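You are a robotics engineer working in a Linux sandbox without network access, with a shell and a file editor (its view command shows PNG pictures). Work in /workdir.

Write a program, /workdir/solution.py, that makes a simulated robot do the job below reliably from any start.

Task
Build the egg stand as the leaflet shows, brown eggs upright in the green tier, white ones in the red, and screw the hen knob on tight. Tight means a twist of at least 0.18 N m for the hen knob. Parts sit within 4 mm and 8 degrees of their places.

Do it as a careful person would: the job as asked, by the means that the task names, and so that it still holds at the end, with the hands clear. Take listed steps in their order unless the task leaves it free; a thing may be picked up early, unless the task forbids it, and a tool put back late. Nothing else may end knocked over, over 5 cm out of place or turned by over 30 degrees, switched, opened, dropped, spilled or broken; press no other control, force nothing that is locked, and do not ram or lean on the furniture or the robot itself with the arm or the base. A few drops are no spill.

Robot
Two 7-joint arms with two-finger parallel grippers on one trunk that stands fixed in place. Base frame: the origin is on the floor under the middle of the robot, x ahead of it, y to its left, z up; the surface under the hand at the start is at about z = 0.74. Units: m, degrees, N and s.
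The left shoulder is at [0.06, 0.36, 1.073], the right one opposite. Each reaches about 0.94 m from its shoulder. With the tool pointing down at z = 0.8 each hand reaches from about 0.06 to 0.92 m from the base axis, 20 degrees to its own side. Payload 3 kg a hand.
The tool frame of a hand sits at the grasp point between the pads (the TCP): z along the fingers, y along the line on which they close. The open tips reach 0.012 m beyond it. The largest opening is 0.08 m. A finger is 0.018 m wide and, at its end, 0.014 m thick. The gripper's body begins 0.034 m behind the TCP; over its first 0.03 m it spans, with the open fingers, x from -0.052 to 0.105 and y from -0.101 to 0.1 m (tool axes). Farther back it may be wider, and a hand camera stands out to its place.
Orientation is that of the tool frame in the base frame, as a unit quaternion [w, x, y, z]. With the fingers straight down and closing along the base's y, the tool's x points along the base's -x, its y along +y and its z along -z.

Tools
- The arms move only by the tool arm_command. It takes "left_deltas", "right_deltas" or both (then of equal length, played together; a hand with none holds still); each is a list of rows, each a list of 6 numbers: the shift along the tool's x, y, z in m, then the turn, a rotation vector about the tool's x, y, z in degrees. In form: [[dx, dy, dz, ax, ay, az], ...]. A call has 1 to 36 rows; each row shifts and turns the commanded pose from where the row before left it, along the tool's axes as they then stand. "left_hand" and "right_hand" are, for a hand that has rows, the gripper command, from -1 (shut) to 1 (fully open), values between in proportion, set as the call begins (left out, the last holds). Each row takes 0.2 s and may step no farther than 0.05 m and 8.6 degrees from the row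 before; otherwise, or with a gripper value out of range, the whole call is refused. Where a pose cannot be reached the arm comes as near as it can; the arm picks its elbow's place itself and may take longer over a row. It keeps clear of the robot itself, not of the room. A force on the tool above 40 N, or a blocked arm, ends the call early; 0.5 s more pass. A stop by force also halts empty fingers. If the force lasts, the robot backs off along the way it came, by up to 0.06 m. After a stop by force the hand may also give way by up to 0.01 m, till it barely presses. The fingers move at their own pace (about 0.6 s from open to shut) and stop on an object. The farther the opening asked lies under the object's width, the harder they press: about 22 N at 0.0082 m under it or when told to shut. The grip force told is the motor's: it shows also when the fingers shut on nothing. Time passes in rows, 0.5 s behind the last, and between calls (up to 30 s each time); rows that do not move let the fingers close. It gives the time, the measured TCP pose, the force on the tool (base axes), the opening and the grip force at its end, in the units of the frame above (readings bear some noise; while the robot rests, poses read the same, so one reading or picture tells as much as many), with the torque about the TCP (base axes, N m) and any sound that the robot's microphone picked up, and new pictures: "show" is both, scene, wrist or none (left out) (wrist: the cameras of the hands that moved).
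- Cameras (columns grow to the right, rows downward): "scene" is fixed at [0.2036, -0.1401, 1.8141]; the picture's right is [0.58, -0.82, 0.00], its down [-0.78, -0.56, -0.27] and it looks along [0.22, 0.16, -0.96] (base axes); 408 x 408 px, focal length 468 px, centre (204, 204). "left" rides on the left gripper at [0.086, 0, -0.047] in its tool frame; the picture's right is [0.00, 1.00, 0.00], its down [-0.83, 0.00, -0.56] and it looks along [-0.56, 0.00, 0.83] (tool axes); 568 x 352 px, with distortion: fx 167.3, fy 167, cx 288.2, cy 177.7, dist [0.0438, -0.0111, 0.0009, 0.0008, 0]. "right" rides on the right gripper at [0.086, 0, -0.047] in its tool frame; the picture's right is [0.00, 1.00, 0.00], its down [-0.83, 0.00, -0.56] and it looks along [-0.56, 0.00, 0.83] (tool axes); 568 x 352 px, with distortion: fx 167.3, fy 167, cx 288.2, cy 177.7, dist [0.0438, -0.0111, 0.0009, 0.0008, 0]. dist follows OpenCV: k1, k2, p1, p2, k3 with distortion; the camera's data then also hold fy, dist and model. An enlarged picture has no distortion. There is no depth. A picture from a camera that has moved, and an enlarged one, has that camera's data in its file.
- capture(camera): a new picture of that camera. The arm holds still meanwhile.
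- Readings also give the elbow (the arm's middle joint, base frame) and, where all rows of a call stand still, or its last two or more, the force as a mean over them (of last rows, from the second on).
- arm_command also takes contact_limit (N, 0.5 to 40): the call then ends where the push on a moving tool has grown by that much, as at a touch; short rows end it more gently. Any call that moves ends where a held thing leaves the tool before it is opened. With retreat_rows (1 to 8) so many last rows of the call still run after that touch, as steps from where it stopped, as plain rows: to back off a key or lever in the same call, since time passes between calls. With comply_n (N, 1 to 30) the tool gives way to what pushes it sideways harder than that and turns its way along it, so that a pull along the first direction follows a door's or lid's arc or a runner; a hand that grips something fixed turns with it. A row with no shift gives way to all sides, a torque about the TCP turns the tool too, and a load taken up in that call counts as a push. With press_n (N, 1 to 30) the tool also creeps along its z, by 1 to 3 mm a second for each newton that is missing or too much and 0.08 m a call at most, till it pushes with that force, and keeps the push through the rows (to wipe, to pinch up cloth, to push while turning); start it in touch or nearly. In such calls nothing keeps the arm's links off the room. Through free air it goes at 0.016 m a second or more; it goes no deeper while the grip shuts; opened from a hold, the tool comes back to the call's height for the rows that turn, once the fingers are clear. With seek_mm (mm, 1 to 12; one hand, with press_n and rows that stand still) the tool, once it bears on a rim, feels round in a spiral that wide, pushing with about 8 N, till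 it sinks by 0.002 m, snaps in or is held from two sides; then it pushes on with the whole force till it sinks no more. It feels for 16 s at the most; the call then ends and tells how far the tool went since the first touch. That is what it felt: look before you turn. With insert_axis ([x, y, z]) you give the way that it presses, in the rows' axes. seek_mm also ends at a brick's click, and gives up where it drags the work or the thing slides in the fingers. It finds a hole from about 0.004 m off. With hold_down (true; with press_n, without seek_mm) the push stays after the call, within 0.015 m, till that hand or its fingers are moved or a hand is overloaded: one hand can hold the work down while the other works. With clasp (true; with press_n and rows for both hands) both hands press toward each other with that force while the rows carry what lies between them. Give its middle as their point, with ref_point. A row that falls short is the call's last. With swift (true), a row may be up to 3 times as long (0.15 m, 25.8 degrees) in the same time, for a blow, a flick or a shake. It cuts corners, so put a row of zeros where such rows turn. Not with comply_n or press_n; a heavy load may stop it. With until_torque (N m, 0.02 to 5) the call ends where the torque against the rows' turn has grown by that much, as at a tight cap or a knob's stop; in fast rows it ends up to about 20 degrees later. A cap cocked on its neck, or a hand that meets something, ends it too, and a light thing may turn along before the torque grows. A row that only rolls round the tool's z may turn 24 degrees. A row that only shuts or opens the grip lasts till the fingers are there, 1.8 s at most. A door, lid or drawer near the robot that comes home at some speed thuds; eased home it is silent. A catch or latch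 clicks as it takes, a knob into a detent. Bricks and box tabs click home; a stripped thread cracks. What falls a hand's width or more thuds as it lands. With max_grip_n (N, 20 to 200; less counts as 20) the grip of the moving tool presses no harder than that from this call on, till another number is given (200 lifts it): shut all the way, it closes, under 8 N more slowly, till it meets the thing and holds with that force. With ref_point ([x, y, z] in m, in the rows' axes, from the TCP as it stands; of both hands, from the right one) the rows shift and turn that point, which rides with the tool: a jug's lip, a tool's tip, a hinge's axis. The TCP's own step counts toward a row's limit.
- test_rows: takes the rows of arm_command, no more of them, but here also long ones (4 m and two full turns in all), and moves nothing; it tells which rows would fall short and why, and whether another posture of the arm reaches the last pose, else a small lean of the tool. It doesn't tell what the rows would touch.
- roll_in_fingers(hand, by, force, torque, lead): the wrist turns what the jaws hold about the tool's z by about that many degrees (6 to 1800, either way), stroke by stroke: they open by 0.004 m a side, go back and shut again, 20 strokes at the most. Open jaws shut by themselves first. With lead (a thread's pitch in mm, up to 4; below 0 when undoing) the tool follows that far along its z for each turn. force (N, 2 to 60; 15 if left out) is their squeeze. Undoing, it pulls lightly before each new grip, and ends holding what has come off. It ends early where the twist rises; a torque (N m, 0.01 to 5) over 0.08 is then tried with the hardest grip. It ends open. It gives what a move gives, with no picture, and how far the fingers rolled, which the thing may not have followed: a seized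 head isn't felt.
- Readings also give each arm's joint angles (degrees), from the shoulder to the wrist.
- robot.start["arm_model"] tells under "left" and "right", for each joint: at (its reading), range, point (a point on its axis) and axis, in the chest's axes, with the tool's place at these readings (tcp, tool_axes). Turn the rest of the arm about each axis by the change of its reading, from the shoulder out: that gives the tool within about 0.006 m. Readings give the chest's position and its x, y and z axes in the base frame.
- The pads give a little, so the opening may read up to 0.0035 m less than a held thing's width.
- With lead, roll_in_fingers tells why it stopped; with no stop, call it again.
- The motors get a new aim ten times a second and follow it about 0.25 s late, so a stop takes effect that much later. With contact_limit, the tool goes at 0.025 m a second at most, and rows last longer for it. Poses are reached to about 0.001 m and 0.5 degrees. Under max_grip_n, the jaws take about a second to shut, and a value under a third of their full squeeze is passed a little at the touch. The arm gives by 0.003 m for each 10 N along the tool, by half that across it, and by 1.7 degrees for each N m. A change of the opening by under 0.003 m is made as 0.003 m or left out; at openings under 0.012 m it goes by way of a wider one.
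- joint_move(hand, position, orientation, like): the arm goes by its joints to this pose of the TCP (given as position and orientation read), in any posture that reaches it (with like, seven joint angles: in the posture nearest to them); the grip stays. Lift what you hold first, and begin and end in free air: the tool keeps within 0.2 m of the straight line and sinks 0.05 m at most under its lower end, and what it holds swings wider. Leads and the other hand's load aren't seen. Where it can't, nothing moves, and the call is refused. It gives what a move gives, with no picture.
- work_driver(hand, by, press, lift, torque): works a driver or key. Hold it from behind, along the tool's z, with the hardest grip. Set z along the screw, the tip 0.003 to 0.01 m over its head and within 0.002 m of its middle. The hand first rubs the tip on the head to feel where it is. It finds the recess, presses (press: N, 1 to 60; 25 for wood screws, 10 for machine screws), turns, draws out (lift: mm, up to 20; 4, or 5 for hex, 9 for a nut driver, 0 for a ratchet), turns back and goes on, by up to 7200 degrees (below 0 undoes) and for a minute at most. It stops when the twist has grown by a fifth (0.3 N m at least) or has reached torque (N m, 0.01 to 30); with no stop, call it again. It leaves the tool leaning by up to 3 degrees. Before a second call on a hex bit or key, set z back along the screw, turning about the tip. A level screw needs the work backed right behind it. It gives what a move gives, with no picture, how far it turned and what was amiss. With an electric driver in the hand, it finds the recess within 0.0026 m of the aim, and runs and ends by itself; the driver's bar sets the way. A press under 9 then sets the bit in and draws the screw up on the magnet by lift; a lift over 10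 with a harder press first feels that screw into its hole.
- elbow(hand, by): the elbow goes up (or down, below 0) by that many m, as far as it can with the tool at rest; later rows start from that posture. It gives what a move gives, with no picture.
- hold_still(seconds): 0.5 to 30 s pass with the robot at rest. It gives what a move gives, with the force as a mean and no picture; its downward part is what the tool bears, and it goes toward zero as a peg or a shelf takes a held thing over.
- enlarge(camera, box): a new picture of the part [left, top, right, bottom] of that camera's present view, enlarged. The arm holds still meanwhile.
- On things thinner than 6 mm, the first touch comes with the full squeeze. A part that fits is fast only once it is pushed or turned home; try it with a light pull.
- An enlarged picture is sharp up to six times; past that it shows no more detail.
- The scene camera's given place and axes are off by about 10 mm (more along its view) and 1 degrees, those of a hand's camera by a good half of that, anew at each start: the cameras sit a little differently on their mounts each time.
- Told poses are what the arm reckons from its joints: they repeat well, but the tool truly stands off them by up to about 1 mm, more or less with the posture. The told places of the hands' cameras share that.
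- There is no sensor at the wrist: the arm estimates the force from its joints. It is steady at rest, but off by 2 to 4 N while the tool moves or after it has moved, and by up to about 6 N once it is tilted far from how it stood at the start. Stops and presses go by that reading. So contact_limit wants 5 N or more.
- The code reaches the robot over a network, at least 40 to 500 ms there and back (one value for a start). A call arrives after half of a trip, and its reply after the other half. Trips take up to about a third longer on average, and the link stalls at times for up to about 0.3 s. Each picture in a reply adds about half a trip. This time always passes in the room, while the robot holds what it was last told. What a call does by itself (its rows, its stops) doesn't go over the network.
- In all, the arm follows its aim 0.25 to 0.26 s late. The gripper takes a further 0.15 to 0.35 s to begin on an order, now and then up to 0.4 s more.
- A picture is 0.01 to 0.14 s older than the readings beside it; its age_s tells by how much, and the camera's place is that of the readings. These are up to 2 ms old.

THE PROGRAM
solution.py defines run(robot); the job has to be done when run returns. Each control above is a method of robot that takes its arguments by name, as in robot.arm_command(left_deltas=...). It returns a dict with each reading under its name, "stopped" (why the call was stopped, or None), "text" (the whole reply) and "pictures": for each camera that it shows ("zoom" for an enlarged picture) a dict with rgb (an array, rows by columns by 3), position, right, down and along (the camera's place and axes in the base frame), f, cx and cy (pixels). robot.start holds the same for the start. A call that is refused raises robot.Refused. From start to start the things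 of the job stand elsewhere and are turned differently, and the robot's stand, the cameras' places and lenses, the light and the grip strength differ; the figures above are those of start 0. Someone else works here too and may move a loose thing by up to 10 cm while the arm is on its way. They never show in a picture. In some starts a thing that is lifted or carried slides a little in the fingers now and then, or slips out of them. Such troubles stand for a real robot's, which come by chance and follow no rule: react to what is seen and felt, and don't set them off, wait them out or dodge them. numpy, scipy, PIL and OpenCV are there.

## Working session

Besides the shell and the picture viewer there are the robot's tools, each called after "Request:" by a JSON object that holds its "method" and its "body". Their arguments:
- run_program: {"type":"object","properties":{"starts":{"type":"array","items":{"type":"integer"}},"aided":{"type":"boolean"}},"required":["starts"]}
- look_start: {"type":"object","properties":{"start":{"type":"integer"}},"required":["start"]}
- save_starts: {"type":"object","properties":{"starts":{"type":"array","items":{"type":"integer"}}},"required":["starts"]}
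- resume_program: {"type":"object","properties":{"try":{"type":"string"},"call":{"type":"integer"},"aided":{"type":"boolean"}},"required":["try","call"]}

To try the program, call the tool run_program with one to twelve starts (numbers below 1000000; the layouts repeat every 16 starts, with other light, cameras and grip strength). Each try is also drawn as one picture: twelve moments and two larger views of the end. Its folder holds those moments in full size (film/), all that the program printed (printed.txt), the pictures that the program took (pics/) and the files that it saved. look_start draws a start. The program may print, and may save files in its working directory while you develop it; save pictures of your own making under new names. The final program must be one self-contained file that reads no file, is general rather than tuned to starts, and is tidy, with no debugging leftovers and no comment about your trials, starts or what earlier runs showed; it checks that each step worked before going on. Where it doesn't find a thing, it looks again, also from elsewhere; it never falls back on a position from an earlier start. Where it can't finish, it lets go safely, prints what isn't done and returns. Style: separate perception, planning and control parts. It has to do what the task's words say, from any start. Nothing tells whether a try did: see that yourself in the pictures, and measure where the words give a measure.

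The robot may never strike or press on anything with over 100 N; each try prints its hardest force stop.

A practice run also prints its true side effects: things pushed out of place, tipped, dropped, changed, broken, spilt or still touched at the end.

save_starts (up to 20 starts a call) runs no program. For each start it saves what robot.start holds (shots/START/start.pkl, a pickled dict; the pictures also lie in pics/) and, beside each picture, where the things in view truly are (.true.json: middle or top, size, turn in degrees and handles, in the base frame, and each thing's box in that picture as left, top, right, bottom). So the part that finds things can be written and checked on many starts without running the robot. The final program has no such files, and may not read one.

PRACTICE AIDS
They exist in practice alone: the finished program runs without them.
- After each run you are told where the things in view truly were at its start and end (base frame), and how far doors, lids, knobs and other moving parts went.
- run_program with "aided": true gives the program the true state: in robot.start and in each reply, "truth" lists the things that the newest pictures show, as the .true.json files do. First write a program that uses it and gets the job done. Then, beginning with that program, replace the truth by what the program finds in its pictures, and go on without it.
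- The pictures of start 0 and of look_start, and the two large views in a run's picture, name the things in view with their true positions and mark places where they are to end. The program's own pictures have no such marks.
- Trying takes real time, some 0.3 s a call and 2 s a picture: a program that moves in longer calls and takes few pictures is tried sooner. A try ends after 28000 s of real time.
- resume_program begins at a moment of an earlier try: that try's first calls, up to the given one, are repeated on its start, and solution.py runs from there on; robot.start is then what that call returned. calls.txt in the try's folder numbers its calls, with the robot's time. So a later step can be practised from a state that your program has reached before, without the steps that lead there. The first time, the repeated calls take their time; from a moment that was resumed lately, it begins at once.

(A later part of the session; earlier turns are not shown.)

```bash
cd /workdir && sed -n 18,48p src/20_perception.py; cat src/25_finding.py | sed -n 1,230p
```

```text
ON_POST = np.array([1e-3, 1e-3, 3e-3, 0.04, 0.04, 0.08])
MOUNT_FREEDOM = np.array([0.01, 0.01, 0.01, 0.02, 0.02, 0.02])


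@dataclass(eq=False)
class Thing:
    shape: Shape
    pose: np.ndarray
    colour: str = ""
    score: float = 0.0

    @property
    def middle(self):
        return apply(self.pose, self.shape.middle)

    @property
    def points(self):
        return apply(self.pose, self.shape.points)

    def moved(self, pose):
        return Thing(self.shape, pose, self.colour, self.score)


@dataclass(eq=False)
class Camera:
    """Where a hand's camera truly sits in the tool frame, and how warm board and table look to it."""
    mount: np.ndarray
    doubt: float = 8 * MM
    board_warmth: float = 0.0
    table_warmth: float = 0.0



# ======================================================================================
# Perception: finding the things and keeping track of them
# ======================================================================================

TABLE = 0.74
LIKELY, SURE = 0.55, 0.65  # Scores from which a part is kept in mind, and from which it is believed.


def leaning(tilts, yaws, rolls=(0,)):
    return [about("z", yaw) @ about("y", lean) @ about("z", roll) for lean, yaw, roll in product(tilts, yaws, rolls)]


COLLAR_RESTS = [np.eye(3), *leaning([35, 60], range(0, 360, 45)), *leaning([90], range(0, 180, 20))]
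RESTS = {SHORT_COLLAR: COLLAR_RESTS, LONG_COLLAR: COLLAR_RESTS,
         EGG: [np.eye(3), *leaning([45], range(0, 360, 60)), *leaning([90], range(0, 360, 40))],
         HEN: [*leaning([0], range(0, 360, 30)), *leaning([90], range(0, 360, 20), (90, 270)),
               *leaning([90], range(0, 360, 30), (0, 45, 135, 180, 225, 315))]}
STEPS = np.arange(-15, 16, 3) * MM
ACROSS = np.array(list(product(STEPS, STEPS, [0])))
SHAPES_OF_COLOUR = {"white": (EGG, HEN), "brown": (EGG, SHORT_COLLAR, LONG_COLLAR)}


class Floorplan:
    """A grid over a part of the table."""
    STEP = 4 * MM

    def __init__(self, low=(0.16, -0.56), high=(1.14, 0.86)):
        self.x, self.y = np.meshgrid(*(np.arange(a, b, self.STEP) for a, b in zip(low, high)), indexing="ij")

    @classmethod
    def round(cls, point, radius):
        return cls(point[:2] - radius, point[:2] + radius)

    def at(self, z):
        return np.dstack([self.x, self.y, np.full(self.x.shape, z)])

    def locate(self, shape, evidence, z, yaws, allowed=True):
        """The level pose in which the shape's footprint stands out most from the evidence round it."""
        best, size = (-np.inf, None), 2 * int(shape.radius / self.STEP) + 15
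        for yaw in yaws:
            footprint = np.zeros((size, size), np.uint8)
            cells = np.round((shape.points @ about("z", yaw).T)[:, :2] / self.STEP).astype(int) + size // 2
            footprint[cells[:, 0], cells[:, 1]] = 1
            footprint = cv2.morphologyEx(footprint, cv2.MORPH_CLOSE, np.ones((3, 3)))
            border = cv2.dilate(footprint, np.ones((11, 11))) - footprint
            contrast = allowed * cv2.filter2D(evidence, -1, footprint / footprint.sum() - border / border.sum(),
                                              borderType=cv2.BORDER_CONSTANT)
            cell = np.unravel_index(np.argmax(contrast), contrast.shape)
            if contrast[cell] > best[0]:
                best = contrast[cell], make_pose((self.x[cell], self.y[cell], z), about("z", yaw))
        return best[1]

    def peaks(self, evidence, z, least):
        evidence = cv2.GaussianBlur(evidence, (0, 0), 6 * MM / self.STEP, borderType=cv2.BORDER_CONSTANT)
        cells = (evidence >= ndimage.maximum_filter(evidence, 7)) & (evidence > least)
        return list(zip(evidence[cells], self.at(z)[cells]))


def edge_support(things, shifts, views):
    """For each shift of the things, how many edges of the right direction lie near their outlines."""
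    total, count = np.zeros(len(shifts)), 10
    for view, thing in product(views, things):
        points, ways = view.outline(thing, things, count=50)
        if len(points) > 5:
            points = apply(thing.pose, points)
            x, y = view.across(points, ways @ thing.pose[:3, :3].T).T
            slide = view.project(thing.middle + shifts) - view.project(thing.middle)
            grain = view.sample(view.grain, view.project(points) + slide[:, None])
            total += grain.reshape(len(shifts), -1) @ np.column_stack([x * x - y * y, 2 * x * y]).ravel()
            count += len(points)
    return total / count


def best_fit(guesses, views, others, reaches=(4, 3, 2, 1), freedom=FREE, axes=np.eye(3), by_colour=False):
    """Fits each guess at a thing and returns the one that the pictures bear out best."""
    for thing in guesses:
        fit([thing], views, others, reaches, [freedom], axes=axes)
        thing.score = agreement([thing], views, others) * (colour_agreement(thing, views, others) if by_colour else 1)
    return max(guesses, key=lambda thing: thing.score)


def upside_down(thing):
    flip = make_pose(thing.shape.middle, about("y", 180)) @ make_pose(-thing.shape.middle)
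    return thing.moved(thing.pose @ flip)


def clashes(thing, other):
    """Whether two parts claim the same room."""
    return np.linalg.norm(thing.middle - other.middle) < 0.85 * (CORE[thing.shape] + CORE[other.shape])


class Scene:
    """What is known of the table: board, leaflet, foot, the parts on the stand and the loose ones."""

    def __init__(self, views, cameras):
        self.seats = leaflet_order()
        self.loose, self.cameras = [], cameras
        plan, top = Floorplan(), TABLE + BOARD_SIZE[2] * MM
        self.board = self.find_board(plan, top, views)
        near = (np.abs(self.on_board(plan.at(top)))[..., :2] < (0.24, 0.47)).all(2)
        self.foot = Thing(FOOT, plan.locate(FOOT, share_of_colour("dark", plan.at(top), views), top, [0], near), "dark")
        fit([self.board, self.foot], views, (), (25, 18, 12, 8, 5), [LEVEL] * 2, self.cameras, 200)
        for view in views:
            view.camera.doubt = 1.5 * MM
            view.place()
        self.loose = [self.locate_tier(shape, plan, views) for shape in TIERS]
        self.calibrate(views, (6, 4, 3, 2))
        self.leaflet = self.find_leaflet(plan, views)
        self.clutter = self.find_clutter(plan, views)

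    # ---- the board and what stands round it

    def find_board(self, plan, top, views):
        def warmth(camera, points, percentile=50):
            tones = [view.tones(points) for view in views if view.camera is camera]
            return np.percentile(np.concatenate([value[seen] for value, _, seen in tones]), percentile)

        for camera in self.cameras:
            camera.table_warmth = warmth(camera, plan.at(TABLE), 80)
            camera.board_warmth = camera.table_warmth - 0.12
        cream, white = (share_of_colour(colour, plan.at(top), views) for colour in ("cream", "white"))
        pose = plan.locate(BOARD, cream, top, range(-24, 25, 3))
        near = np.linalg.norm(plan.at(top) - pose[:3, 3], axis=2) < 0.08
        pose = plan.locate(BOARD, cream + white, top, heading(pose) + np.arange(-3, 4), near)
        beside = np.concatenate([Floorplan((-0.14, y), (0.2, y + 0.06)).at(TABLE - top) for y in (-0.47, 0.41)], 1)
        for camera in self.cameras:
            camera.board_warmth = warmth(camera, apply(pose, Floorplan((-0.14, -0.15), (0.14, 0.37)).at(0)))
            camera.table_warmth = max(warmth(camera, apply(pose, beside)), camera.board_warmth + 0.08)
        return Thing(BOARD, pose)

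    def find_leaflet(self, plan, views):
        behind = (np.abs(self.on_board(plan.at(TABLE)) - (0.35, 0, 0))[..., :2] < (0.11, 0.3)).all(2)
        white = share_of_colour("white", plan.at(TABLE), views)
        leaflet = Thing(LEAFLET, plan.locate(LEAFLET_HEM, white, TABLE, range(-24, 25, 3), behind))
        fit([leaflet], views, [self.foot], (20, 12, 8, 5), [SLIDING], count=200)
        return leaflet

    def find_clutter(self, plan, views):
        """Points a hand's width over whatever covers the table beside the board."""
        ground, local = plan.at(TABLE), self.on_board(plan.at(TABLE))
        seen = sum(view.tones(ground)[2] for view in views) >= 2
        covered = seen & (share_of_colour("bare", ground, views) < 0.15)
        covered = ndimage.binary_opening(covered, np.ones((15, 15)))
        covered &= (np.abs(local[..., 1]) > 0.42) & (local[..., 0] > -0.12)
        rim = covered & ~ndimage.binary_erosion(covered)
        return np.concatenate([plan.at(TABLE + rise)[rim] for rise in np.arange(0.01, 0.08, 0.01)]
                              + [plan.at(TABLE + 0.08)[::2, ::2][covered[::2, ::2]]])

    def calibrate(self, views, reaches):
        """Fits the cameras' mounts together with the large things."""
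        things = [self.board, self.foot, *(thing for thing in self.loose if thing.shape in TIERS)]
        fit(things, views, [thing for thing in self.loose if thing not in things], reaches,
            [LEVEL] * len(things), self.cameras, 200)

    def on_board(self, points):
        return apply(invert(self.board.pose), points)

    @cached_property
    def board_heights(self):
        """Height over the board's top on a millimetre grid, and the grid's middle."""
        x, y = np.abs(np.meshgrid(np.arange(-170, 171), np.arange(-400, 401), indexing="ij"))
        height = np.where((x < BOARD_SIZE[0] / 2) & (y < BOARD_SIZE[1] / 2), 0, -BOARD_SIZE[2])
        for tray_x, tray_y in TRAYS:
            x, y = np.abs(np.meshgrid(np.arange(-170, 171) - tray_x, np.arange(-400, 401) - tray_y, indexing="ij"))
            solid = (x < TRAY_SIZE[0] / 2) & (y < TRAY_SIZE[1] / 2) & (np.hypot(x, y - HOLE_OFFSET) > HOLE_RADIUS)
            height[solid] = TRAY_SIZE[2]
        return height * MM, np.array([170, 400])

    def ground(self, points):
        """Height of the table, the board, a tray or the wall at the points."""
        height, middle = self.board_heights
        local = (points[..., :2] - self.board.pose[:2, 3]) @ self.board.pose[:2, :2]
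        cells = np.clip(np.round(local / MM).astype(int) + middle, 0, 2 * middle)
        return self.board.pose[2, 3] + height[cells[..., 0], cells[..., 1]] + (local[..., 1] > WALL)

    # ---- what is where

    @property
    def stack(self):
        return [seat.thing for seat in self.seats if seat.thing]

    def things(self, without=None):
        return [thing for thing in (self.board, self.leaflet, self.foot, *self.stack, *self.loose) if thing is not without]

    def around(self, point, without=None):
        return [thing for thing in self.things(without) if np.linalg.norm(thing.middle - point) < 0.15 + thing.shape.radius]

    def seated(self, seat):
        """A part as it would sit in its seat."""
        twist = heading(invert(self.foot.pose) @ seat.tier.thing.pose) if seat.tier and seat.tier.thing else 0
        return Thing(seat.shape, self.foot.pose @ make_pose(rotation=about("z", twist)) @ seat.pose, seat.colour)

    def like(self, model):
        return [thing for thing in self.loose if (thing.shape, thing.colour) == (model.shape, model.colour)]

    def lacking(self, model):
        """How many parts of this kind are neither on the stand nor known to lie loose."""
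        empty = [seat for seat in self.seats if (seat.shape, seat.colour) == (model.shape, model.colour) and not seat.thing]
        return len(empty) - len(self.like(model))

    def from_post(self, point):
        return np.linalg.norm((point - self.foot.pose[:3, 3])[..., :2], axis=-1)

    # ---- the loose parts

    def locate_tier(self, shape, plan, views):
        top = self.board.pose[2, 3]
        evidence = share_of_colour(TIERS[shape], plan.at(top + 4 * MM), views)
        return Thing(shape, plan.locate(shape, evidence, top, range(0, 90, 6)), TIERS[shape])

    def guesses(self, shape, colour, spot, views, resting=True):
        """The three likeliest poses of a part near a spot; if resting, it bears on the ground."""
        found = []
        for rotation in RESTS[shape]:
            thing = Thing(shape, make_pose(spot - rotation @ shape.middle, rotation), colour)
            if resting:
                points = apply(thing.pose, shape.corners[::3]) + ACROSS[:, None]
                rest = (self.ground(points) - points[..., 2]).max(1)
                shifts = np.concatenate([ACROSS + np.outer(rest + rise * MM, UP) for rise in (-3, 0, 4)])
            else:
                shifts = np.concatenate([ACROSS + UP * rise for rise in STEPS])
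            support = edge_support([thing], shifts, views)
            thing.pose, thing.score = shifted(thing.pose, shifts[np.argmax(support)]), support.max()
            found.append(thing)
        return sorted(found, key=lambda thing: -thing.score)[:3]

    def identify(self, spot, colour, views):
        """The part of this colour, in the pose, that best explains the pictures at a spot."""
```

```bash
cd /workdir && cat src/25_finding.py | sed -n 231,460p
```

```text
        views = sorted((view for view in views if view.sees(spot)), key=lambda view: -view.scale(spot))[:5]
        best = None
        for shape in SHAPES_OF_COLOUR[colour]:
            thing = best_fit(self.guesses(shape, colour, spot, views), views, self.around(spot), by_colour=True)
            if best is None or thing.score > best.score:
                best = thing
            if best.shape is EGG and best.score > 0.7:
                break
        return best

    def refit(self, thing, views):
        """Fits a loose part anew, an egg also end for end. A poorer look at the same place does not shake the belief."""
        guesses = [thing.moved(thing.pose)]
        if thing.shape is EGG and tilt(thing.pose) > 30:
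            guesses.append(upside_down(thing))
        best = best_fit(guesses, views, self.around(thing.middle, thing), by_colour=thing.shape not in TIERS)
        stays = best.score > LIKELY and np.linalg.norm(best.middle - thing.middle) < 3 * MM
        thing.pose, thing.score = best.pose, max(best.score, stays * thing.score)
        self.settle(thing)

    def settle(self, thing):
        """Takes out the small errors of a part that must be bearing on the ground."""
        if thing.shape in COLLARS and tilt(thing.pose) > 120:
            thing.pose = upside_down(thing).pose
        base = thing.pose[:3, 3]
        if tilt(thing.pose) < 4 and base[2] < self.ground(base) + 3 * MM:
            level = about("z", heading(thing.pose))
            thing.pose = make_pose(thing.middle - level @ thing.shape.middle, level)
        points = thing.points
        gap = (points[:, 2] - self.ground(points)).min()
        if abs(gap) < 2.5 * MM and np.ptp(self.ground(points)) < MM:
            thing.pose = shifted(thing.pose, -UP * gap)

    def spots(self, plan, views):
        """Places that show a part's colour in most pictures, the likeliest first."""
        spots = []
        for colour, rise in product(SHAPES_OF_COLOUR, (0.053, 0.035, 0.017)):
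            points = plan.at(TABLE + rise)
            local, by_leaflet = self.on_board(points), apply(invert(self.leaflet.pose), points)
            room = points[..., 2] - self.ground(points) > (0.02 if colour == "white" and rise > 0.02 else 0.005)
            room &= (by_leaflet[..., 0] < -0.098 + 0.36 * rise) | (np.abs(by_leaflet[..., 1]) > 0.215)
            room &= (local[..., 0] > -0.2) & (sum(view.sees(points) for view in views) >= 2)
            peaks = plan.peaks(room * share_of_colour(colour, points, views, self.board), TABLE + rise, 0.4)
            spots += [(value + 5 * rise, spot, colour) for value, spot in peaks]
        return [(spot, colour) for _, spot, colour in sorted(spots, key=lambda spot: -spot[0])]

    def in_sight(self, thing, views):
        others = [other for other in self.around(thing.middle) if other is not self.board]
        return sum(view.exposed(thing, others) > 0.65 for view in views) >= 2

    @property
    def missing(self):
        return len(self.seats) - len(self.stack) - sum(thing.score > SURE for thing in self.loose)

    def update(self, views, plan):
        """Checks the loose parts that the pictures show, and looks for those that are missing."""
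        seen = [thing for thing in self.loose if self.in_sight(thing, views)]
        for thing in seen:
            self.refit(thing, views)
        doubtful = [thing for thing in seen if thing.score < SURE]
        self.loose = [thing for thing in self.loose if thing not in doubtful]
        if not self.missing:
            return
        found = list(doubtful)
        for shape, colour in TIERS.items():
            if self.lacking(Thing(shape, None, colour)) > 0:
                tier = self.locate_tier(shape, plan, views)
                found.append(best_fit([tier], views, self.around(tier.middle), (6, 4, 3, 2)))
        for spot, colour in self.spots(plan, views):
            sure = [*self.stack, *(thing for thing in (*self.loose, *found) if thing.score > SURE)]
            if not any(np.linalg.norm((spot - thing.middle)[:2]) < CORE[thing.shape] + 4 * MM for thing in sure):
                found.append(self.identify(spot, colour, views))
        for thing in sorted(found, key=lambda thing: -thing.score):
            if thing.score > LIKELY:
                self.admit(thing, seen)

    def admit(self, thing, seen):
        """Adds a part in place of less likely ones. One too many stands for one that is not in sight: it was moved."""
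        rivals = [other for other in (*self.stack, *self.loose) if clashes(thing, other)]
        if any(other in self.stack or other.score > thing.score for other in rivals):
            return
        self.loose = [other for other in self.loose if other not in rivals]
        if self.lacking(thing) <= 0:
            weaker = [other for other in self.like(thing) if other.score < min(SURE, thing.score)]
            unseen = [other for other in self.like(thing) if other not in seen and thing.score > SURE]
            if not weaker and not unseen:
                return
            self.loose.remove(min(weaker, key=lambda other: other.score) if weaker else
                              min(unseen, key=lambda other: np.linalg.norm(other.middle - thing.middle)))
        self.settle(thing)
        self.loose.append(thing)
        seen.append(thing)

    def confirm(self, thing, view):
        """Refines a part's place with a close picture. Returns whether the part still is where it was."""
        closer = best_fit([thing.moved(thing.pose)], [view], self.around(thing.middle, thing), (3, 2, 1, 1), RESTING)
        if closer.score < 0.45 or np.linalg.norm(closer.middle - thing.middle) > 4 * MM:
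            return False
        thing.pose = closer.pose
        self.settle(thing)
        return True

    def find_in_hand(self, load, view):
        """A held part in the tool frame: as it was taken, unless the picture shows clearly that it has slid."""
        def slid(shift, degrees):
            return load.moved(view.tool @ make_pose(shift, about("y", degrees)) @ load.pose)

        axes, others = view.tool[:3, :3], self.around(view.tool[:3, 3])
        best = best_fit([slid(0, 0)], [view], others, (3, 2, 1, 1), IN_HAND, axes)
        if best.score < 0.6:
            swings = (0,) if load.shape is EGG else (-16, -8, 0, 8, 16)
            guesses = [slid(-axes[2] * drop * MM, degrees) for drop, degrees in product((0, 4, 8, 12), swings)]
            wider = best_fit(guesses, [view], others, (4, 3, 2, 1), IN_HAND, axes)
            best = wider if wider.score > best.score + 0.15 else best
        return best.moved(invert(view.tool) @ best.pose) if best.score > 0.45 else load

    # ---- the stand

    def stand_at(self, pose):
        """The foot and the parts on it as they would be with the foot in a pose."""
        return [thing.moved(pose @ invert(self.foot.pose) @ thing.pose) for thing in (self.foot, *self.stack)]

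    def place_foot(self, pose):
        pose = at_height(make_pose(pose[:3, 3], about("z", heading(pose))), self.foot.pose[2, 3])
        for thing in self.stack:
            thing.pose = pose @ invert(self.foot.pose) @ thing.pose
        self.foot.pose = pose

    def fit_stand(self, pose, views, freedom, held=()):
        """Fits the whole stand as one body, from a pose of its foot. Returns the foot, with the score of the whole."""
        others = [thing for thing in (*self.around(pose[:3, 3]), *held) if thing not in (self.foot, *self.stack)]
        parts = self.stand_at(pose)
        fit(parts, views, others, (4, 3, 2, 1), [freedom])
        return replace(parts[0], score=agreement(parts, views, others))

    def follow_stand(self, views, held=()):
        """Refines the stand's place and the twist of its tiers. Returns whether the pictures bear the stand out."""
        foot = self.fit_stand(self.foot.pose, views, SHIFTING, held)
        if foot.score < 0.44 or distance(foot.pose, self.foot.pose) > 4 * MM:
            return False
        self.place_foot(make_pose(foot.pose[:3, 3], self.foot.pose[:3, :3]))
        for seat in self.seats:
            if seat.thing and seat.shape in TIERS:
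                tier = best_fit([seat.thing.moved(seat.thing.pose)], views,
                                [*self.around(seat.thing.middle, seat.thing), *held], freedom=ON_POST)
                if tier.score > 0.6:
                    seat.thing.pose = make_pose(self.seated(seat).pose[:3, 3], tier.pose[:3, :3])
            elif seat.thing and seat.shape is EGG:
                seat.thing.pose = self.seated(seat).pose
        return True

    def find_foot(self, views):
        """Looks for the stand round its last place. Its square post, or the tiers on it, show its heading."""
        last = self.foot.pose
        plan, places, found = Floorplan.round(last[:3, 3], 0.2), [last[:3, 3]], []
        for part in (self.foot, *(thing for thing in self.stack if thing.shape in TIERS)):
            evidence = share_of_colour(part.colour, plan.at(part.pose[2, 3] + 5 * MM), views)
            places.append(plan.locate(part.shape, evidence, last[2, 3], range(0, 90, 10))[:3, 3])
        for yaw in range(-45, 45, 9):
            poses = [make_pose(place, about("z", heading(last) + yaw)) for place in places]
            support = np.array([edge_support(self.stand_at(pose), ACROSS, views) for pose in poses])
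            place, shift = np.unravel_index(np.argmax(support), support.shape)
            found.append(self.fit_stand(shifted(poses[place], ACROSS[shift]), views, SLIDING))
        best = max(found, key=lambda foot: foot.score)
        if best.score > 0.44:
            self.place_foot(best.pose)

    def look_for_seated(self, seat, views):
        """The seat's part, if the pictures show it in the seat or above it."""
        model = self.seated(seat)
        others = self.around(model.middle, seat.thing)
        if seat.shape is EGG:
            thing = best_fit([(seat.thing or model).moved((seat.thing or model).pose)], views, others, (5, 4, 3, 2, 1, 1))
            if thing.score < SURE:
                guesses = self.guesses(EGG, seat.colour, model.middle + UP * 6 * MM, views, resting=False)
                thing = max(thing, best_fit(guesses, views, others), key=lambda thing: thing.score)
        else:
            shifts = np.outer(np.arange(0, STUD_TOP - seat.pose[2, 3], 2 * MM), UP)
            guesses = [model.moved(model.pose)]
            for yaw in range(0, 360, 20) if seat.shape is HEN else [0]:
                guess = model.moved(model.pose @ make_pose(rotation=about("z", yaw)))
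                support = edge_support([guess], shifts, views)
                guesses.append(Thing(seat.shape, shifted(guess.pose, shifts[np.argmax(support)]), seat.colour, support.max()))
            guesses[1:] = sorted(guesses[1:], key=lambda guess: -guess.score)[:3]
            thing = best_fit(guesses, views, others, freedom=ON_POST * (1, 1, 1, 1, 1, 4 if seat.shape is HEN else 1))
        return thing if thing.score > 0.6 else None

    def sits(self, thing, seat):
        """Whether a part is in its seat. The hen counts as soon as it stands on the stud."""
        offset = thing.middle - self.seated(seat).middle
        if seat.shape is HEN:
            return self.from_post(thing.pose[:3, 3]) < 3 * MM and -3 * MM < offset[2] < 11 * MM and tilt(thing.pose) < 8
        if seat.shape is EGG:
            return np.linalg.norm(offset[:2]) < 3.2 * MM and abs(offset[2]) < 5 * MM and tilt(thing.pose) < 5.5
        return np.linalg.norm(offset) < 3.5 * MM

    def fill(self, seat, thing):
        """Notes that a part sits in a seat. Only the hen's own pose is kept, for it is yet to be turned down."""
        seat.thing = thing if seat.shape is HEN else self.seated(seat)
        self.loose = [other for other in self.loose if other is not thing and not clashes(other, seat.thing)]

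    def doubts(self, views, served):
        """Of the seat last served and the eggs in sight, those that the pictures do not show to be in order."""
        doubts = []
        for seat in self.seats:
            if seat.thing and (seat is served or seat.shape is EGG and self.in_sight(seat.thing, views)):
                thing = self.look_for_seated(seat, views)
                if not thing or not self.sits(thing, seat):
                    doubts.append(seat)
                elif seat.shape is HEN:
                    self.fill(seat, thing)
        return doubts

    def review(self, seat, views):
        """Settles what is in a seat. What sits badly counts as loose; what the post runs through cannot be gone."""
        thing = self.look_for_seated(seat, views)
        if thing and self.sits(thing, seat):
            self.fill(seat, thing)
        elif thing and thing.score > SURE:
            seat.thing = None
            self.admit(thing, [])
        elif not thing and seat.thing and seat.shape in (EGG, HEN) and self.in_sight(seat.thing, views):
            seat.thing = None
```

```bash
cd /workdir && cat src/50_job.py
```

```text
# ======================================================================================
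# The job
# ======================================================================================

# Where each hand first looks from: position, yaw and lean.
SURVEY = {"right": [((0.40, -0.20, 1.02), 0, 10), ((0.55, -0.25, 1.02), 70, 0), ((0.62, -0.05, 1.03), 0, 25),
                    ((0.52, 0.05, 1.02), -45, 0), ((0.40, 0.10, 1.02), 10, -10)],
          "left": [((0.40, 0.42, 1.02), 0, 10), ((0.55, 0.45, 1.02), -70, 0), ((0.62, 0.25, 1.03), 0, 25),
                   ((0.52, 0.20, 1.02), 70, 0), ((0.42, 0.12, 1.02), 0, -10)]}
SEARCH_GRIDS = ([(x, y) for x in (-0.08, 0.14) for y in (-0.33, -0.11, 0.11, 0.33)],
                [(x, y) for x in (-0.13, 0.03, 0.19) for y in (-0.44, -0.22, 0, 0.22, 0.44)])
OPEN, HOVER = 0.08, 0.06
MOST_MOVES, MOST_TROUBLES, MOST_STROKES = 50, 25, 20
TIGHT = 0.26  # N m, with room to spare over the twist that is asked for.
LAST_PULL = 6  # Degrees that the hand turns on once the hen resists.


def globe(point, radius, height=0.035):
    """Points that span a flattened ball."""
    return point + np.array([*(about("z", yaw)[:, 0] * radius for yaw in range(0, 360, 45)), UP * height, -UP * height])


class Job:
    """Builds the stand part by part: look, plan, move, check. One hand works while the other waits."""

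    def __init__(self, robot):
        self.arms = {hand: Arm(robot, hand) for hand in HANDS}
        self.arm = self.arms["left"]
        self.scene = self.planner = None
        self.load = self.taken_at = self.last_seen = None
        self.unfound, self.tight = 0, False

    # ---- getting about

    def travel(self, goal):
        """Takes the hand, and what it holds, to a pose by way of a safe height."""
        arm = self.arm
        path, joints = self.planner.route(arm.hand, arm.aim, goal, arm.opening, self.load)
        if not path:
            raise Trouble(f"no free way for the {arm.hand} hand")
        if self.load:
            arm.go(*path, goal)
        else:
            arm.go(path[0], step=0.04)
            arm.jump(path[-1], joints, path)
            arm.go(goal, step=0.04)

    def use(self, hand):
        if hand != self.arm.hand:
            self.travel(PARKING[self.arm.hand])
            self.arm = self.arms[hand]

    # ---- looking

    def look(self, point, radius, hand=None, height=0.035):
        """Two enlarged pictures, from different sides, of what lies round a point."""
        hand, tools = self.planner.viewpoints(point, hand or self.arm.hand)
        if not hand:
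            return []
        self.use(hand)
        if self.arm.opening < OPEN - 5 * MM:
            self.arm.go(lifted(self.arm.aim, CARRY_HEIGHT))
            self.arm.set_opening(OPEN)
        views = []
        for tool in sorted(tools, key=lambda tool: angle_between(tool, self.arm.aim)):
            self.travel(tool)
            views.append(self.arm.photograph(globe(point, radius, height)))
        return views

    def survey(self):
        """Finds the board, the leaflet and the foot, and learns from them how the cameras sit."""
        views = []
        for arm in self.arms.values():
            arm.go(lifted(arm.aim, 1.08))
            arm.jump(PARKING[arm.hand], arm.chain.solve(PARKING[arm.hand])[0][0])
        for hand, stations in SURVEY.items():
            arm = self.arms[hand]
            for tool in [*(make_pose(position, tool_down(yaw, lean)) for position, yaw, lean in stations), PARKING[hand]]:
                arm.jump(tool, arm.chain.solve(tool)[0][0])
                if tool is not PARKING[hand]:
                    views.append(arm.photograph())
        self.scene = Scene(views, [self.arms[hand].camera for hand in HANDS])
        self.planner = Planner(self.scene, {hand: arm.chain for hand, arm in self.arms.items()})
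        views += [view for hand in HANDS for view in self.look(self.scene.foot.middle, 0.09, hand, 0.1)]
        self.scene.find_foot(views)
        self.scene.calibrate(views, (3, 2, 1))
        self.scene.find_foot(views)

    def inspect(self, thing, hand=None):
        self.scene.update(self.look(thing.middle, thing.shape.radius + 0.04, hand), Floorplan.round(thing.middle, 0.12))

    def search(self):
        """Looks for lacking parts: where one was last seen, then all over the board and round it."""
        scene = self.scene
        points = [] if self.last_seen is None else [self.last_seen]
        for grid in SEARCH_GRIDS:
            tiles = [apply(scene.board.pose, (x, y, 0)) for x, y in grid]
            start = self.arm.aim[:3, 3] if self.last_seen is None else self.last_seen
            points += sorted(tiles, key=lambda tile: np.linalg.norm(tile - start))
        inspected = []
        for point in points:
            if scene.missing:
                point = np.append(point[:2], TABLE + 0.025)
                scene.update(self.look(point, 0.15), Floorplan.round(point, 0.16))
            for thing in list(scene.loose):
                if thing.score < SURE and thing in scene.loose and np.linalg.norm(thing.middle - point) < 0.16:
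                    if all(np.linalg.norm(thing.middle - place) > 0.01 for place in inspected):
                        inspected.append(thing.middle)
                        self.inspect(thing)
        self.last_seen, self.unfound = None, scene.missing

    def review(self, seat):
        self.scene.review(seat, self.look(self.scene.seated(seat).middle, 0.06, height=0.06))

    def check_stand(self, served=None):
        """Looks at the stand, above all at the seat just served, and again more closely at what seems amiss."""
        scene = self.scene
        for radius in (0.1, 0.2, 0.1):
            point = (scene.foot.middle + scene.seated(served).middle) / 2 if served else scene.foot.middle
            views = self.look(point, radius, height=0.1)
            if scene.follow_stand(views):
                break
            scene.find_foot(views)
        else:
            raise Trouble("the stand is not where it was")
        for seat in scene.doubts(views, served):
            self.review(seat)

    # ---- moving a part

    def reach_down(self, tool, opening):
        """Brings the fingers, with this opening, down to a pose from just above it."""
        self.arm.set_opening(opening)
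        self.arm.go(shifted(tool, UP * (HOVER - 0.01)))
        if not self.arm.lower(tool, 8, 2.5 * MM):
            raise Trouble("the fingers met something on their way down")

    def approach(self, plan):
        """Brings the fingers to their place at a part, after a last look from just above. Returns that place."""
        thing = plan.thing
        self.travel(shifted(thing.pose @ plan.grip, UP * HOVER))
        if not self.scene.confirm(thing, self.arm.photograph(globe(thing.middle, thing.shape.radius + 0.015))):
            raise Trouble("the part is not where it was")
        self.reach_down(thing.pose @ plan.grip, plan.opening)
        return thing.pose @ plan.grip

    def take(self, plan):
        arm, thing = self.arm, plan.thing
        self.taken_at = self.approach(plan)
        arm.set_opening(0)
        if not plan.width - 7 * MM < arm.opening < plan.opening - 5 * MM:
            arm.set_opening(plan.opening)
            raise Trouble("the fingers did not shut on the part")
        self.scene.loose.remove(thing)
        self.load = thing.moved(invert(arm.pose) @ thing.pose)
        arm.go(shifted(arm.aim, UP * 0.03), step=0.01)

    def line_up(self, plan):
        """Carries the part over its goal and sees how it lies in the fingers. Returns the tool pose at the goal."""
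        arm, scene, seat, goal = self.arm, self.scene, plan.seat, plan.goal
        on_stand = plan.kind == "to_seat"
        rise = scene.foot.pose[2, 3] + STUD_TOP + 0.012 - goal[2, 3] if on_stand and seat.shape is not EGG else 0.04
        self.travel(shifted(goal @ invert(self.load.pose), UP * rise))
        frame = [globe(arm.pose[:3, 3], 0.035), *([globe(scene.foot.pose[:3, 3], 0.05)] if on_stand else [])]
        view = arm.photograph(np.concatenate(frame))
        load = self.load = scene.find_in_hand(self.load, view)
        if on_stand:
            held, in_seat = [load.moved(arm.pose @ load.pose)], invert(scene.seated(seat).pose) @ goal
            if not scene.follow_stand([view], held):
                raise Trouble("the stand is not where it was")
            goal = scene.seated(seat).pose @ in_seat
        tool = goal @ invert(load.pose)
        arm.go(shifted(tool, UP * (rise - 0.004)))
        return tool

    def let_go(self, opening, seat=None):
        """Opens the fingers and lifts them off the part, which stays in a seat or loose."""
        arm, load = self.arm, self.load
        part, self.load = load.moved(arm.pose @ load.pose), None
        arm.set_opening(opening)
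        if seat:
            self.scene.fill(seat, part)
        else:
            self.scene.loose.append(part)
        arm.go(shifted(arm.aim, UP * HOVER), step=0.015)

    def put(self, plan):
        """Lowers the held part to its goal; if it catches on the way, it is lifted and lined up again."""
        arm, on_post = self.arm, plan.kind == "to_seat" and plan.seat.shape is not EGG
        for _ in range(3):
            tool = self.line_up(plan)
            if on_post and plan.seat.shape is HEN:
                done = self.start_hen(tool)
            elif on_post:
                done = arm.lower(tool, 7, max(3 * MM, self.scene.foot.pose[2, 3] + POST_TOP - 6 * MM - plan.goal[2, 3]))
            else:
                done = arm.lower(shifted(tool, -UP * 1.5 * MM), 5, 7 * MM)
            if arm.opening < plan.width / 2:
                raise Trouble("the part slipped out")
            if done:
                return self.let_go(plan.opening, plan.seat if plan.kind == "to_seat" else None)
        raise Trouble(f"the {plan.seat.name} does not go down")

    def shove(self, plan):
        shift = plan.goal[:3, 3] - plan.thing.pose[:3, 3]
        tool = self.approach(plan)
        self.arm.move(shifted(tool, shift), step=0.005, contact_limit=10)
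        plan.thing.pose = shifted(plan.thing.pose, shift * (1 - 0.01 / np.linalg.norm(shift)))
        back = shifted(self.arm.aim, -0.15 * shift)
        self.arm.go(back, shifted(back, UP * HOVER), step=0.015)

    def advance(self, seat):
        """Makes the next move towards filling a seat."""
        scene = self.scene
        if scene.stack and scene.lacking(seat) > 0 and scene.missing > self.unfound:
            self.review(seat)
            if seat.thing:
                return
        if scene.missing > self.unfound or not scene.like(seat):
            self.search()
        plan = self.planner.decide(seat) if scene.like(seat) else None
        if not plan:
            for thing in scene.like(seat):
                scene.loose.remove(thing)
            raise Trouble(f"no {seat.name} is found that a hand can take")
        self.last_seen = plan.thing.middle
        self.inspect(plan.thing, plan.hand)
        thing = next((thing for thing in scene.like(plan.thing) if np.linalg.norm(thing.middle - self.last_seen) < 0.015), None)
        if thing and scene.sits(thing, seat):
            return scene.fill(seat, thing)
        plan = thing and self.planner.anew(plan, thing)
        if not plan:
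            return
        self.use(plan.hand)
        if plan.kind == "shove":
            return self.shove(plan)
        self.take(plan)
        self.put(plan)
        self.last_seen = plan.goal[:3, 3]
        if plan.kind == "to_seat":
            self.check_stand(seat)

    # ---- the hen

    def start_hen(self, tool):
        """Sets the held hen on the stud and gives it half a turn. Returns whether it went on."""
        arm, entered = self.arm, tool[2, 3] + 10 * MM
        arm.lower(shifted(tool, UP * 6 * MM), 7, 0.02)
        arm.press(6)
        if arm.pose[2, 3] > entered:
            arm.press(8, seek_mm=3)
            arm.aim = arm.pose
        if arm.pose[2, 3] > entered:
            return False
        arm.screw(STROKE, 10, until_torque=0.25)
        return True

    def tighten(self):
        """Turns the hen down stroke by stroke till the twist is high enough."""
        scene, seat = self.scene, self.scene.seats[-1]
        plan = self.planner.tightening(seat)
        if not plan:
            raise Trouble("no hand can turn the hen")
        self.use(plan.hand)
        arm, on_foot = self.arm, invert(scene.foot.pose) @ plan.goal @ plan.grip
        self.travel(shifted(scene.foot.pose @ on_foot, UP * HOVER))
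        if not scene.follow_stand([arm.photograph(globe(scene.foot.middle, 0.1, 0.1))]):
            raise Trouble("the stand is not where it was")
        self.reach_down(scene.foot.pose @ on_foot, plan.opening)
        start, lowest = arm.aim, apply(scene.seated(seat).pose, plan.grip[:3, 3])[2]
        for _ in range(MOST_STROKES):
            self.tight, pull = self.stroke(plan)
            if self.tight:
                break
            start = at_height(shifted(start, GIVE * pull), max(lowest, start[2, 3] - THREAD_PITCH * STROKE / 360))
            arm.go(start @ make_pose(rotation=about("z", STROKE / 2)), start, step_degrees=20)
        arm.go(shifted(arm.aim, UP * HOVER), step=0.015)
        self.check_stand(seat)
        self.tight &= bool(seat.thing) and seat.thing.pose[2, 3] < scene.seated(seat).pose[2, 3] + 2 * MM

    def stroke(self, plan):
        """Gives the hen half a turn, or less if it comes tight on the way, and ends open.

        Returns whether it came tight, and how it pulled at the hand: that is towards the stud's true axis.
        """
        arm, start, left, tight, pulls = self.arm, self.arm.aim, STROKE, False, []
        while left > 0 and not tight:
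            taken_up, _ = arm.set_opening(0)
            if arm.opening < plan.width - 7 * MM:
                raise Trouble("the hen is not between the fingers")
            resists = arm.screw(left, 6, until_torque=0.25)
            left = min(left, STROKE - angle_between(start, arm.aim)) - LAST_PULL if resists else 0
            if resists:
                arm.screw(LAST_PULL, 2)
            let_off, twist = arm.set_opening(plan.opening)
            tight = bool(resists) and -twist[2] > TIGHT
            pulls += [taken_up, -let_off]
        return tight, np.mean(pulls, 0)

    # ---- the whole

    def recover(self):
        """Frees the hand, putting back what it holds, and gets clear."""
        arm = self.arm
        arm.aim = arm.pose
        if self.load and arm.opening < 8 * MM:
            self.load, self.last_seen = None, arm.pose[:3, 3]
        if self.load:
            try:
                self.travel(shifted(self.taken_at, UP * 0.04))
                arm.lower(shifted(self.taken_at, -UP * MM), 5, 0.02)
            finally:
                if arm.opening < 8 * MM:
                    self.load, self.last_seen = None, arm.pose[:3, 3]
                elif distance(arm.pose, self.taken_at) < 0.02:
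                    self.let_go(arm.opening + 0.012)
        elif 8 * MM < arm.opening < OPEN - 5 * MM and arm.reading("grip_force") > 8:
            arm.set_opening(arm.opening + 0.012)
        arm.go(lifted(arm.aim, CARRY_HEIGHT), step=0.02)

    def build(self):
        troubles, shaken = 0, False
        for _ in range(MOST_MOVES):
            try:
                if shaken:
                    self.recover()
                    self.check_stand()
                    shaken = False
                seat = next((seat for seat in self.scene.seats if not seat.thing), None)
                if seat:
                    self.advance(seat)
                elif not self.tight:
                    self.tighten()
                else:
                    return
            except Trouble as trouble:
                print(f"Trying again: {trouble}.")
                troubles, shaken = troubles + 1, True
                if troubles > MOST_TROUBLES:
                    return

    def finish(self):
        """Lets go, takes the hand away and tells what is not done."""
        if self.scene:
            try:
                self.recover()
                self.travel(PARKING[self.arm.hand])
            except Trouble as trouble:
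                print(f"The hand could not be cleared: {trouble}.")
        undone = [seat.name for seat in (self.scene.seats if self.scene else leaflet_order()) if not seat.thing]
        if undone or not self.tight:
            print("Not done:", ", ".join([*undone, *([] if self.tight else ["tightening the hen knob"])]))
        else:
            print("The egg stand is built and the hen knob is tight.")


def run(robot):
    job = Job(robot)
    try:
        job.survey()
        job.build()
    except Trouble as trouble:
        print(f"Stopped: {trouble}.")
    job.finish()
```

```bash
cd /workdir && cat src/30_planning.py | sed -n 1,260p
```

```text
# ======================================================================================
# Planning
# ======================================================================================

def cloud(spacing, *boxes):
    """Points over the faces of boxes, each given by its x, y and z ranges in millimetres."""
    points = []
    for box in np.array(boxes, float):
        grid = np.array(list(product(*(np.linspace(a, b, 2 + int((b - a) / spacing)) for a, b in box))))
        points.append(grid[(grid[..., None] == box).any((1, 2))])
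    return np.concatenate(points) * MM


FINGER = cloud(4, ((-9, 9), (0, 14.5), (-7, 12)), ((-11.5, 11.5), (1, 21), (-20, -7)), ((-11.5, 11.5), (3, 27), (-34, -20)))
HAND_BODY = np.concatenate([
    cloud(7, ((-16, 16), (-102, 102), (-46, -34)), ((-25, 25), (-102, 102), (-70, -46)), ((-53, 0), (-23, 23), (-90, -46)),
          ((25, 80), (-12, 12), (-100, -62))),
    apply(make_pose((0.0887, 0, -0.064), about("y", -34)), cloud(7, ((-11, 11), (-18, 18), (-15, 15)))),
    cloud(12, ((-32, 32), (-102, 102), (-105, -70)), ((-46, 46), (-93, 93), (-170, -105))),
    cloud(20, ((-50, 50), (-50, 50), (-260, -170)))])
ARM_JOINT = Shape(ball((125, 125, 125), (0, 0, 0)), spacing=20 * MM).points
PARKING = {"left": make_pose((0.28, 0.53, 1.2), tool_down(-90)), "right": make_pose((0.28, -0.53, 1.2), tool_down(90))}
STEEPEST_LEAN, CARRY_HEIGHT, STROKE, SHOVE = 63, 0.96, 180, 0.03
AWKWARD = 5.0  # A plan that costs more gives way to setting the part down elsewhere first.
VIEW_ANGLES = ((45, 0, 0), (32, 0, 0.2), (32, 15, 0.2), (18, 20, 0.6), (55, -12, 0.4))  # slope, lean, price


def hand_points(*openings):
    """Points over the hand, in the tool frame, with the fingers at each of the openings."""
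    fingers = np.concatenate([FINGER + (0, opening / 2, 0) for opening in openings])
    return np.concatenate([fingers, fingers * (1, -1, 1), HAND_BODY])


def arm_points(chain, joints):
    """Points over the wrist and the forearm, for each posture."""
    _, points, _ = chain.forward(joints)
    elbow, wrist = points[:, 3, None], points[:, 4, None]
    return np.concatenate([wrist + share * (elbow - wrist) + ARM_JOINT for share in (0, 0.2, 0.4)], 1)


def spread(poses, points):
    """The points as they lie with each of the poses."""
    return points @ poses[:, :3, :3].transpose(0, 2, 1) + poses[:, None, :3, 3]


def spun(pose, yaws):
    """The pose turned about the vertical through its origin."""
    return np.array([make_pose(pose[:3, 3], about("z", yaw) @ pose[:3, :3]) for yaw in yaws])


def lean_of(tools):
    return np.degrees(np.arccos(np.clip(-tools[..., 2, 2], -1, 1)))


def upright_frame(thing):
    """A part's pose; for a round one, the one of its like poses in which y is level."""
    if thing.shape not in ROUND:
        return thing.pose
    x, y, _ = thing.pose[:3, 2]
    return make_pose(thing.pose[:3, 3], about("z", np.degrees(np.arctan2(y, x))) @ about("y", tilt(thing.pose)))


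def lying_rests(thing):
    """Ways to lay down a part that is not upright: as it would rest, then rolled ever more as it lies now."""
    if thing.shape is not HEN:
        return [about("y", 90)]
    roll = np.degrees(np.arctan2(thing.pose[2, 1], -thing.pose[2, 0]))
    return [about("y", 90) @ about("z", angle) for angle in np.linspace(90 * np.sign(roll), roll, 3)]


def lifted(poses, level):
    poses = np.array(poses)
    poses[..., 2, 3] = np.maximum(poses[..., 2, 3], level)
    return poses


class Relief:
    """Heights of things on a millimetre grid. Hands and parts come down on it from straight above."""

    def __init__(self, points, ground=None):
        self.corner = points[:, :2].min(0) - 0.06
        self.tops = np.zeros(np.ceil((np.ptp(points[:, :2], axis=0) + 0.12) / MM).astype(int), np.float32)
        np.maximum.at(self.tops, self.cells(points), points[:, 2])
        self.floor, self.widened = np.zeros_like(self.tops), {}
        if ground:
            self.floor[:] = ground(self.corner + np.dstack(np.indices(self.tops.shape)) * MM)

    def cells(self, points):
        cells = np.round((points[..., :2] - self.corner) / MM).astype(np.int32)
        return tuple(np.clip(cells[..., axis], 0, self.tops.shape[axis] - 1) for axis in (0, 1))

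    def heights(self, margin):
        """The heights with everything grown by a margin in millimetres."""
        if margin not in self.widened:
            heights = np.maximum(self.tops + 0.7 * margin * MM, self.floor + MM)
            for form, share in ((cv2.MORPH_CROSS, 0.586), (cv2.MORPH_RECT, 0.414)):
                heights = cv2.dilate(heights, cv2.getStructuringElement(form, (3, 3)), iterations=round(share * margin))
            self.widened[margin] = heights
        return self.widened[margin]

    def gap(self, points, margin):
        """How far a set of points may sink before it comes within the margin of something."""
        return (points[..., 2] - self.heights(margin)[self.cells(points)]).min(-1)

    def crowding(self, points):
        """For each set of points, a cost that grows as it nears something: infinite where it may touch."""
        cost, cells = np.full(len(points), np.inf), self.cells(points)
        for margin, price in ((3, 1.6), (5, 0.7), (8, 0.25), (14, 0)):
            cost[(points[..., 2] > self.heights(margin)[cells]).all(1)] = price
        return cost


@dataclass(eq=False)
class Grip:
    """A way to hold a part: tool poses in the part's frame that differ by a turn about its axis."""
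    poses: np.ndarray
    lean: float
    width: float
    opening: float
    cost: float


def grips(height, width, turns, leans, backs, cost=0.0, roll=0, ahead=0):
    """Grips on a point of the part, with the fingers short of it by one of `backs`, at best the first."""
    point = np.array([ahead, 0, height]) * MM
    return [Grip(np.array([make_pose(point, about("z", spin) @ about("x", roll) @ tool_down(0, lean))
                           @ make_pose(-UP * back * MM) for spin in turns]), lean + roll, width * MM, (width + room) * MM,
                 cost + min(abs(lean), 60) / 50 + abs(back - backs[0]) / 5 + (16 - room) / 10)
            for lean, back, room in product(leans, backs, (16, 9))]


def both_ways(*angles):
    return sorted({sign * angle for angle in angles for sign in (1, -1)})


def end_grips(length, cost=2, ahead=0):
    return [grip for roll in both_ways(90) for grip in grips(length / 2, length, ALL_ROUND, [0], (3, 7), cost, roll, ahead)]


def collar_grips(length, heights):
    return end_grips(length) + [grip for rank, height in enumerate(heights)
                                for grip in grips(height, 29, ALL_ROUND, ANY_LEAN, (5.5, 8.5), 0.2 * rank)]


def pinches(thing):
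    """Grips from above across a part's middle, in any direction. The part may turn as the fingers close."""
    found = []
    for yaw, lean in product(ALL_ROUND, both_ways(0, 12, 24)):
        tool = make_pose(thing.middle, tool_down(yaw, lean))
        x, y, _ = apply(invert(tool), thing.points).T
        low, high = y[np.abs(x) < 9 * MM].min(), y[np.abs(x) < 9 * MM].max()
        poses = [invert(upright_frame(thing)) @ tool @ make_pose((0, (low + high) / 2, -back * MM)) for back in (2, 5)]
        if high - low < 0.065:
            found.append(Grip(np.array(poses), lean, 0.6 * (high - low), high - low + 0.011, 3 + abs(lean) / 50))
    return found


ALL_ROUND, QUARTERS = range(0, 360, 15), range(0, 360, 90)
FLANKS, CHEST_AND_TAIL = ([way + skew for way in ways for skew in both_ways(0, 6, 12)] for ways in ((0, 180), (90, 270)))
ANY_LEAN = both_ways(0, 8, 16, 24, 34, 40, 45, 57, 72, 90)
HEN_GRIP = grips(29, 26, (0, 180), [0], [2])[0]
GRIPS = {EGG: grips(24.5, 42, ALL_ROUND, ANY_LEAN + both_ways(110, 125), (3, 6)) + end_grips(56),
         SHORT_COLLAR: collar_grips(18, [9]), LONG_COLLAR: collar_grips(40, [28, 20, 12]),
         GREEN_TIER: grips(15.5, 28, QUARTERS, both_ways(0, 10), (6, 8)),
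         RED_TIER: grips(15.5, 28, QUARTERS, both_ways(0, 10), (5, 8)),
         HEN: [*grips(29, 26, FLANKS, ANY_LEAN + both_ways(110), (2, 6)),
               *grips(26.5, 40, CHEST_AND_TAIL, [57, 61], (5, 7.5)),
               *grips(28, 40, CHEST_AND_TAIL, both_ways(72, 90, 110), (4, 7)),
               *grips(8, 26, ALL_ROUND, both_ways(90, 110), (3, 6), 0.3), *end_grips(58, 4, 9), *end_grips(51, 4.5, -14)]}
TURNING_OPENING = 0.06
RAISING_LEAN = {EGG: -45, SHORT_COLLAR: -45, LONG_COLLAR: -45, HEN: 57}


@dataclass(eq=False)
class Plan:
    """One hand takes a part with a grip (the tool's pose in the part's frame) and leaves it at a goal pose."""
    hand: str
    thing: Thing
    grip: np.ndarray
    width: float
    opening: float
    goal: np.ndarray
    cost: float
    seat: Seat = None
    kind: str = ""


class Planner:
    """Chooses viewpoints, grips, places and routes. It moves nothing."""

    def __init__(self, scene, chains, gone=(), added=()):
        self.scene, self.chains, self.gone, self.added = scene, chains, gone, added
        self.in_the_clear = set()

    def relief(self, without=None):
        things = [thing for thing in (*self.scene.things(without)[1:], *self.added) if thing not in self.gone]
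        board = apply(self.scene.board.pose, [*BOARD.corners, (0, WALL, 0)]) * (1, 1, 0)
        return Relief(np.concatenate([board, self.scene.clutter, *(thing.points for thing in things)]), self.scene.ground)

    def strain(self, hand, tools, relief):
        """What it costs the arm to be at the poses and above them: infinite where it cannot."""
        chain = self.chains[hand]
        joints, cost = chain.solve(np.concatenate([tools, lifted(tools, CARRY_HEIGHT)]))
        joints, cost = joints[:len(tools)], cost[:len(tools)] + 0.5 * cost[len(tools):]
        forearm, other = arm_points(chain, joints), HANDS[1 - HANDS.index(hand)]
        from_hand = np.linalg.norm((spread(tools, np.outer((0, -0.25), UP)) - PARKING[other][:3, 3])[..., :2], axis=2).min(1)
        from_shoulder = np.linalg.norm(forearm - self.chains[other].shoulder, axis=2).min(1)
        cost[(relief.gap(forearm, 14) < 0) | (from_hand < 0.22) | (from_shoulder < 0.185)] = np.inf
        cost += 25 * np.clip(0.225 - from_shoulder, 0, None)
        return joints, cost + 0.1 * np.abs(joints[:, 6] - chain.limits[6].mean())

    # ---- looking

    def viewpoints(self, point, hand):
        """A hand, by choice the given one, and two poses from which its camera sees a point from different sides."""
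        scene, relief, best = self.scene, self.relief(), (np.inf, None, None)
        blockers = [thing for thing in scene.things()[1:] if np.linalg.norm(thing.middle - point) > 0.02]
        probes = point + np.array([(0, 0, 0), (15, 0, -5), (-15, 0, -5), (0, 15, -5), (0, -15, -5)]) * MM
        for choice, camera in zip(HANDS, scene.cameras):
            tools, prices = [], []
            for yaw, (slope, lean, price), level in product(range(0, 360, 30), VIEW_ANGLES, (0.96, 1.02)):
                rotation = tool_down(yaw, lean)
                offset = rotation @ camera.mount[:3, 3]
                height = level + offset[2] - point[2]
                eye = point + about("z", yaw) @ (-np.tan(np.radians(slope)), 0, 1) * height
                tools.append(make_pose(eye - offset, rotation))
                prices.append(price + 5 * height + (0 if choice == hand else 0.6))
            tools, prices = np.array(tools), np.array(prices)
            free = (relief.gap(spread(tools, hand_points(0.08)[::3]), 25) > 0.015) & (tools[:, 0, 3] > 0.25)
            tools, prices = tools[free], prices[free] + self.strain(choice, tools[free], relief)[1]
            order = [i for i in np.argsort(prices)[:45] if np.isfinite(prices[i])]
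            sights = [Sight(tools[i] @ camera.mount) for i in order]
            prices = prices[order] + [4 * sight.hidden(probes, blockers).mean() for sight in sights]
            rays = [(sight.eye - point) / np.linalg.norm(sight.eye - point) for sight in sights]
            for a, b in combinations(range(len(order)), 2):
                parallax = np.degrees(np.arccos(np.clip(rays[a] @ rays[b], -1, 1)))
                cost = prices[a] + prices[b] + max(0, 50 - parallax) / 8
                if cost < best[0]:
                    best = cost, choice, [tools[order[a]], tools[order[b]]]
        return best[1:]

    # ---- going somewhere

    def route(self, hand, start, goal, opening, load=None):
        """Poses from above the start to above the goal, as low as is safe, and the posture at their end."""
        chain, relief, points = self.chains[hand], self.relief(), hand_points(opening)[::3]
        if load:
            points = np.concatenate([points, load.points[::3]])
        for level in np.arange(0.80, 1.14, 0.02):
            ends = lifted([start, goal], level)
            if relief.gap(spread(ends, points), 20).min() < 0.01:
                continue
            (first, last), cost = chain.solve(ends, spare=False)
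            count = 2 + int(max(distance(*ends) / 0.025, np.degrees(np.abs(last - first)).max() / 6))
            postures = np.linspace(first, last, count)
            path = chain.forward(postures)[0]
            gap = min(relief.gap(spread(path, points), 20).min(), relief.gap(arm_points(chain, postures), 20).min())
            if np.isfinite(cost).all() and gap > (0.01 if load else 0.03):
```

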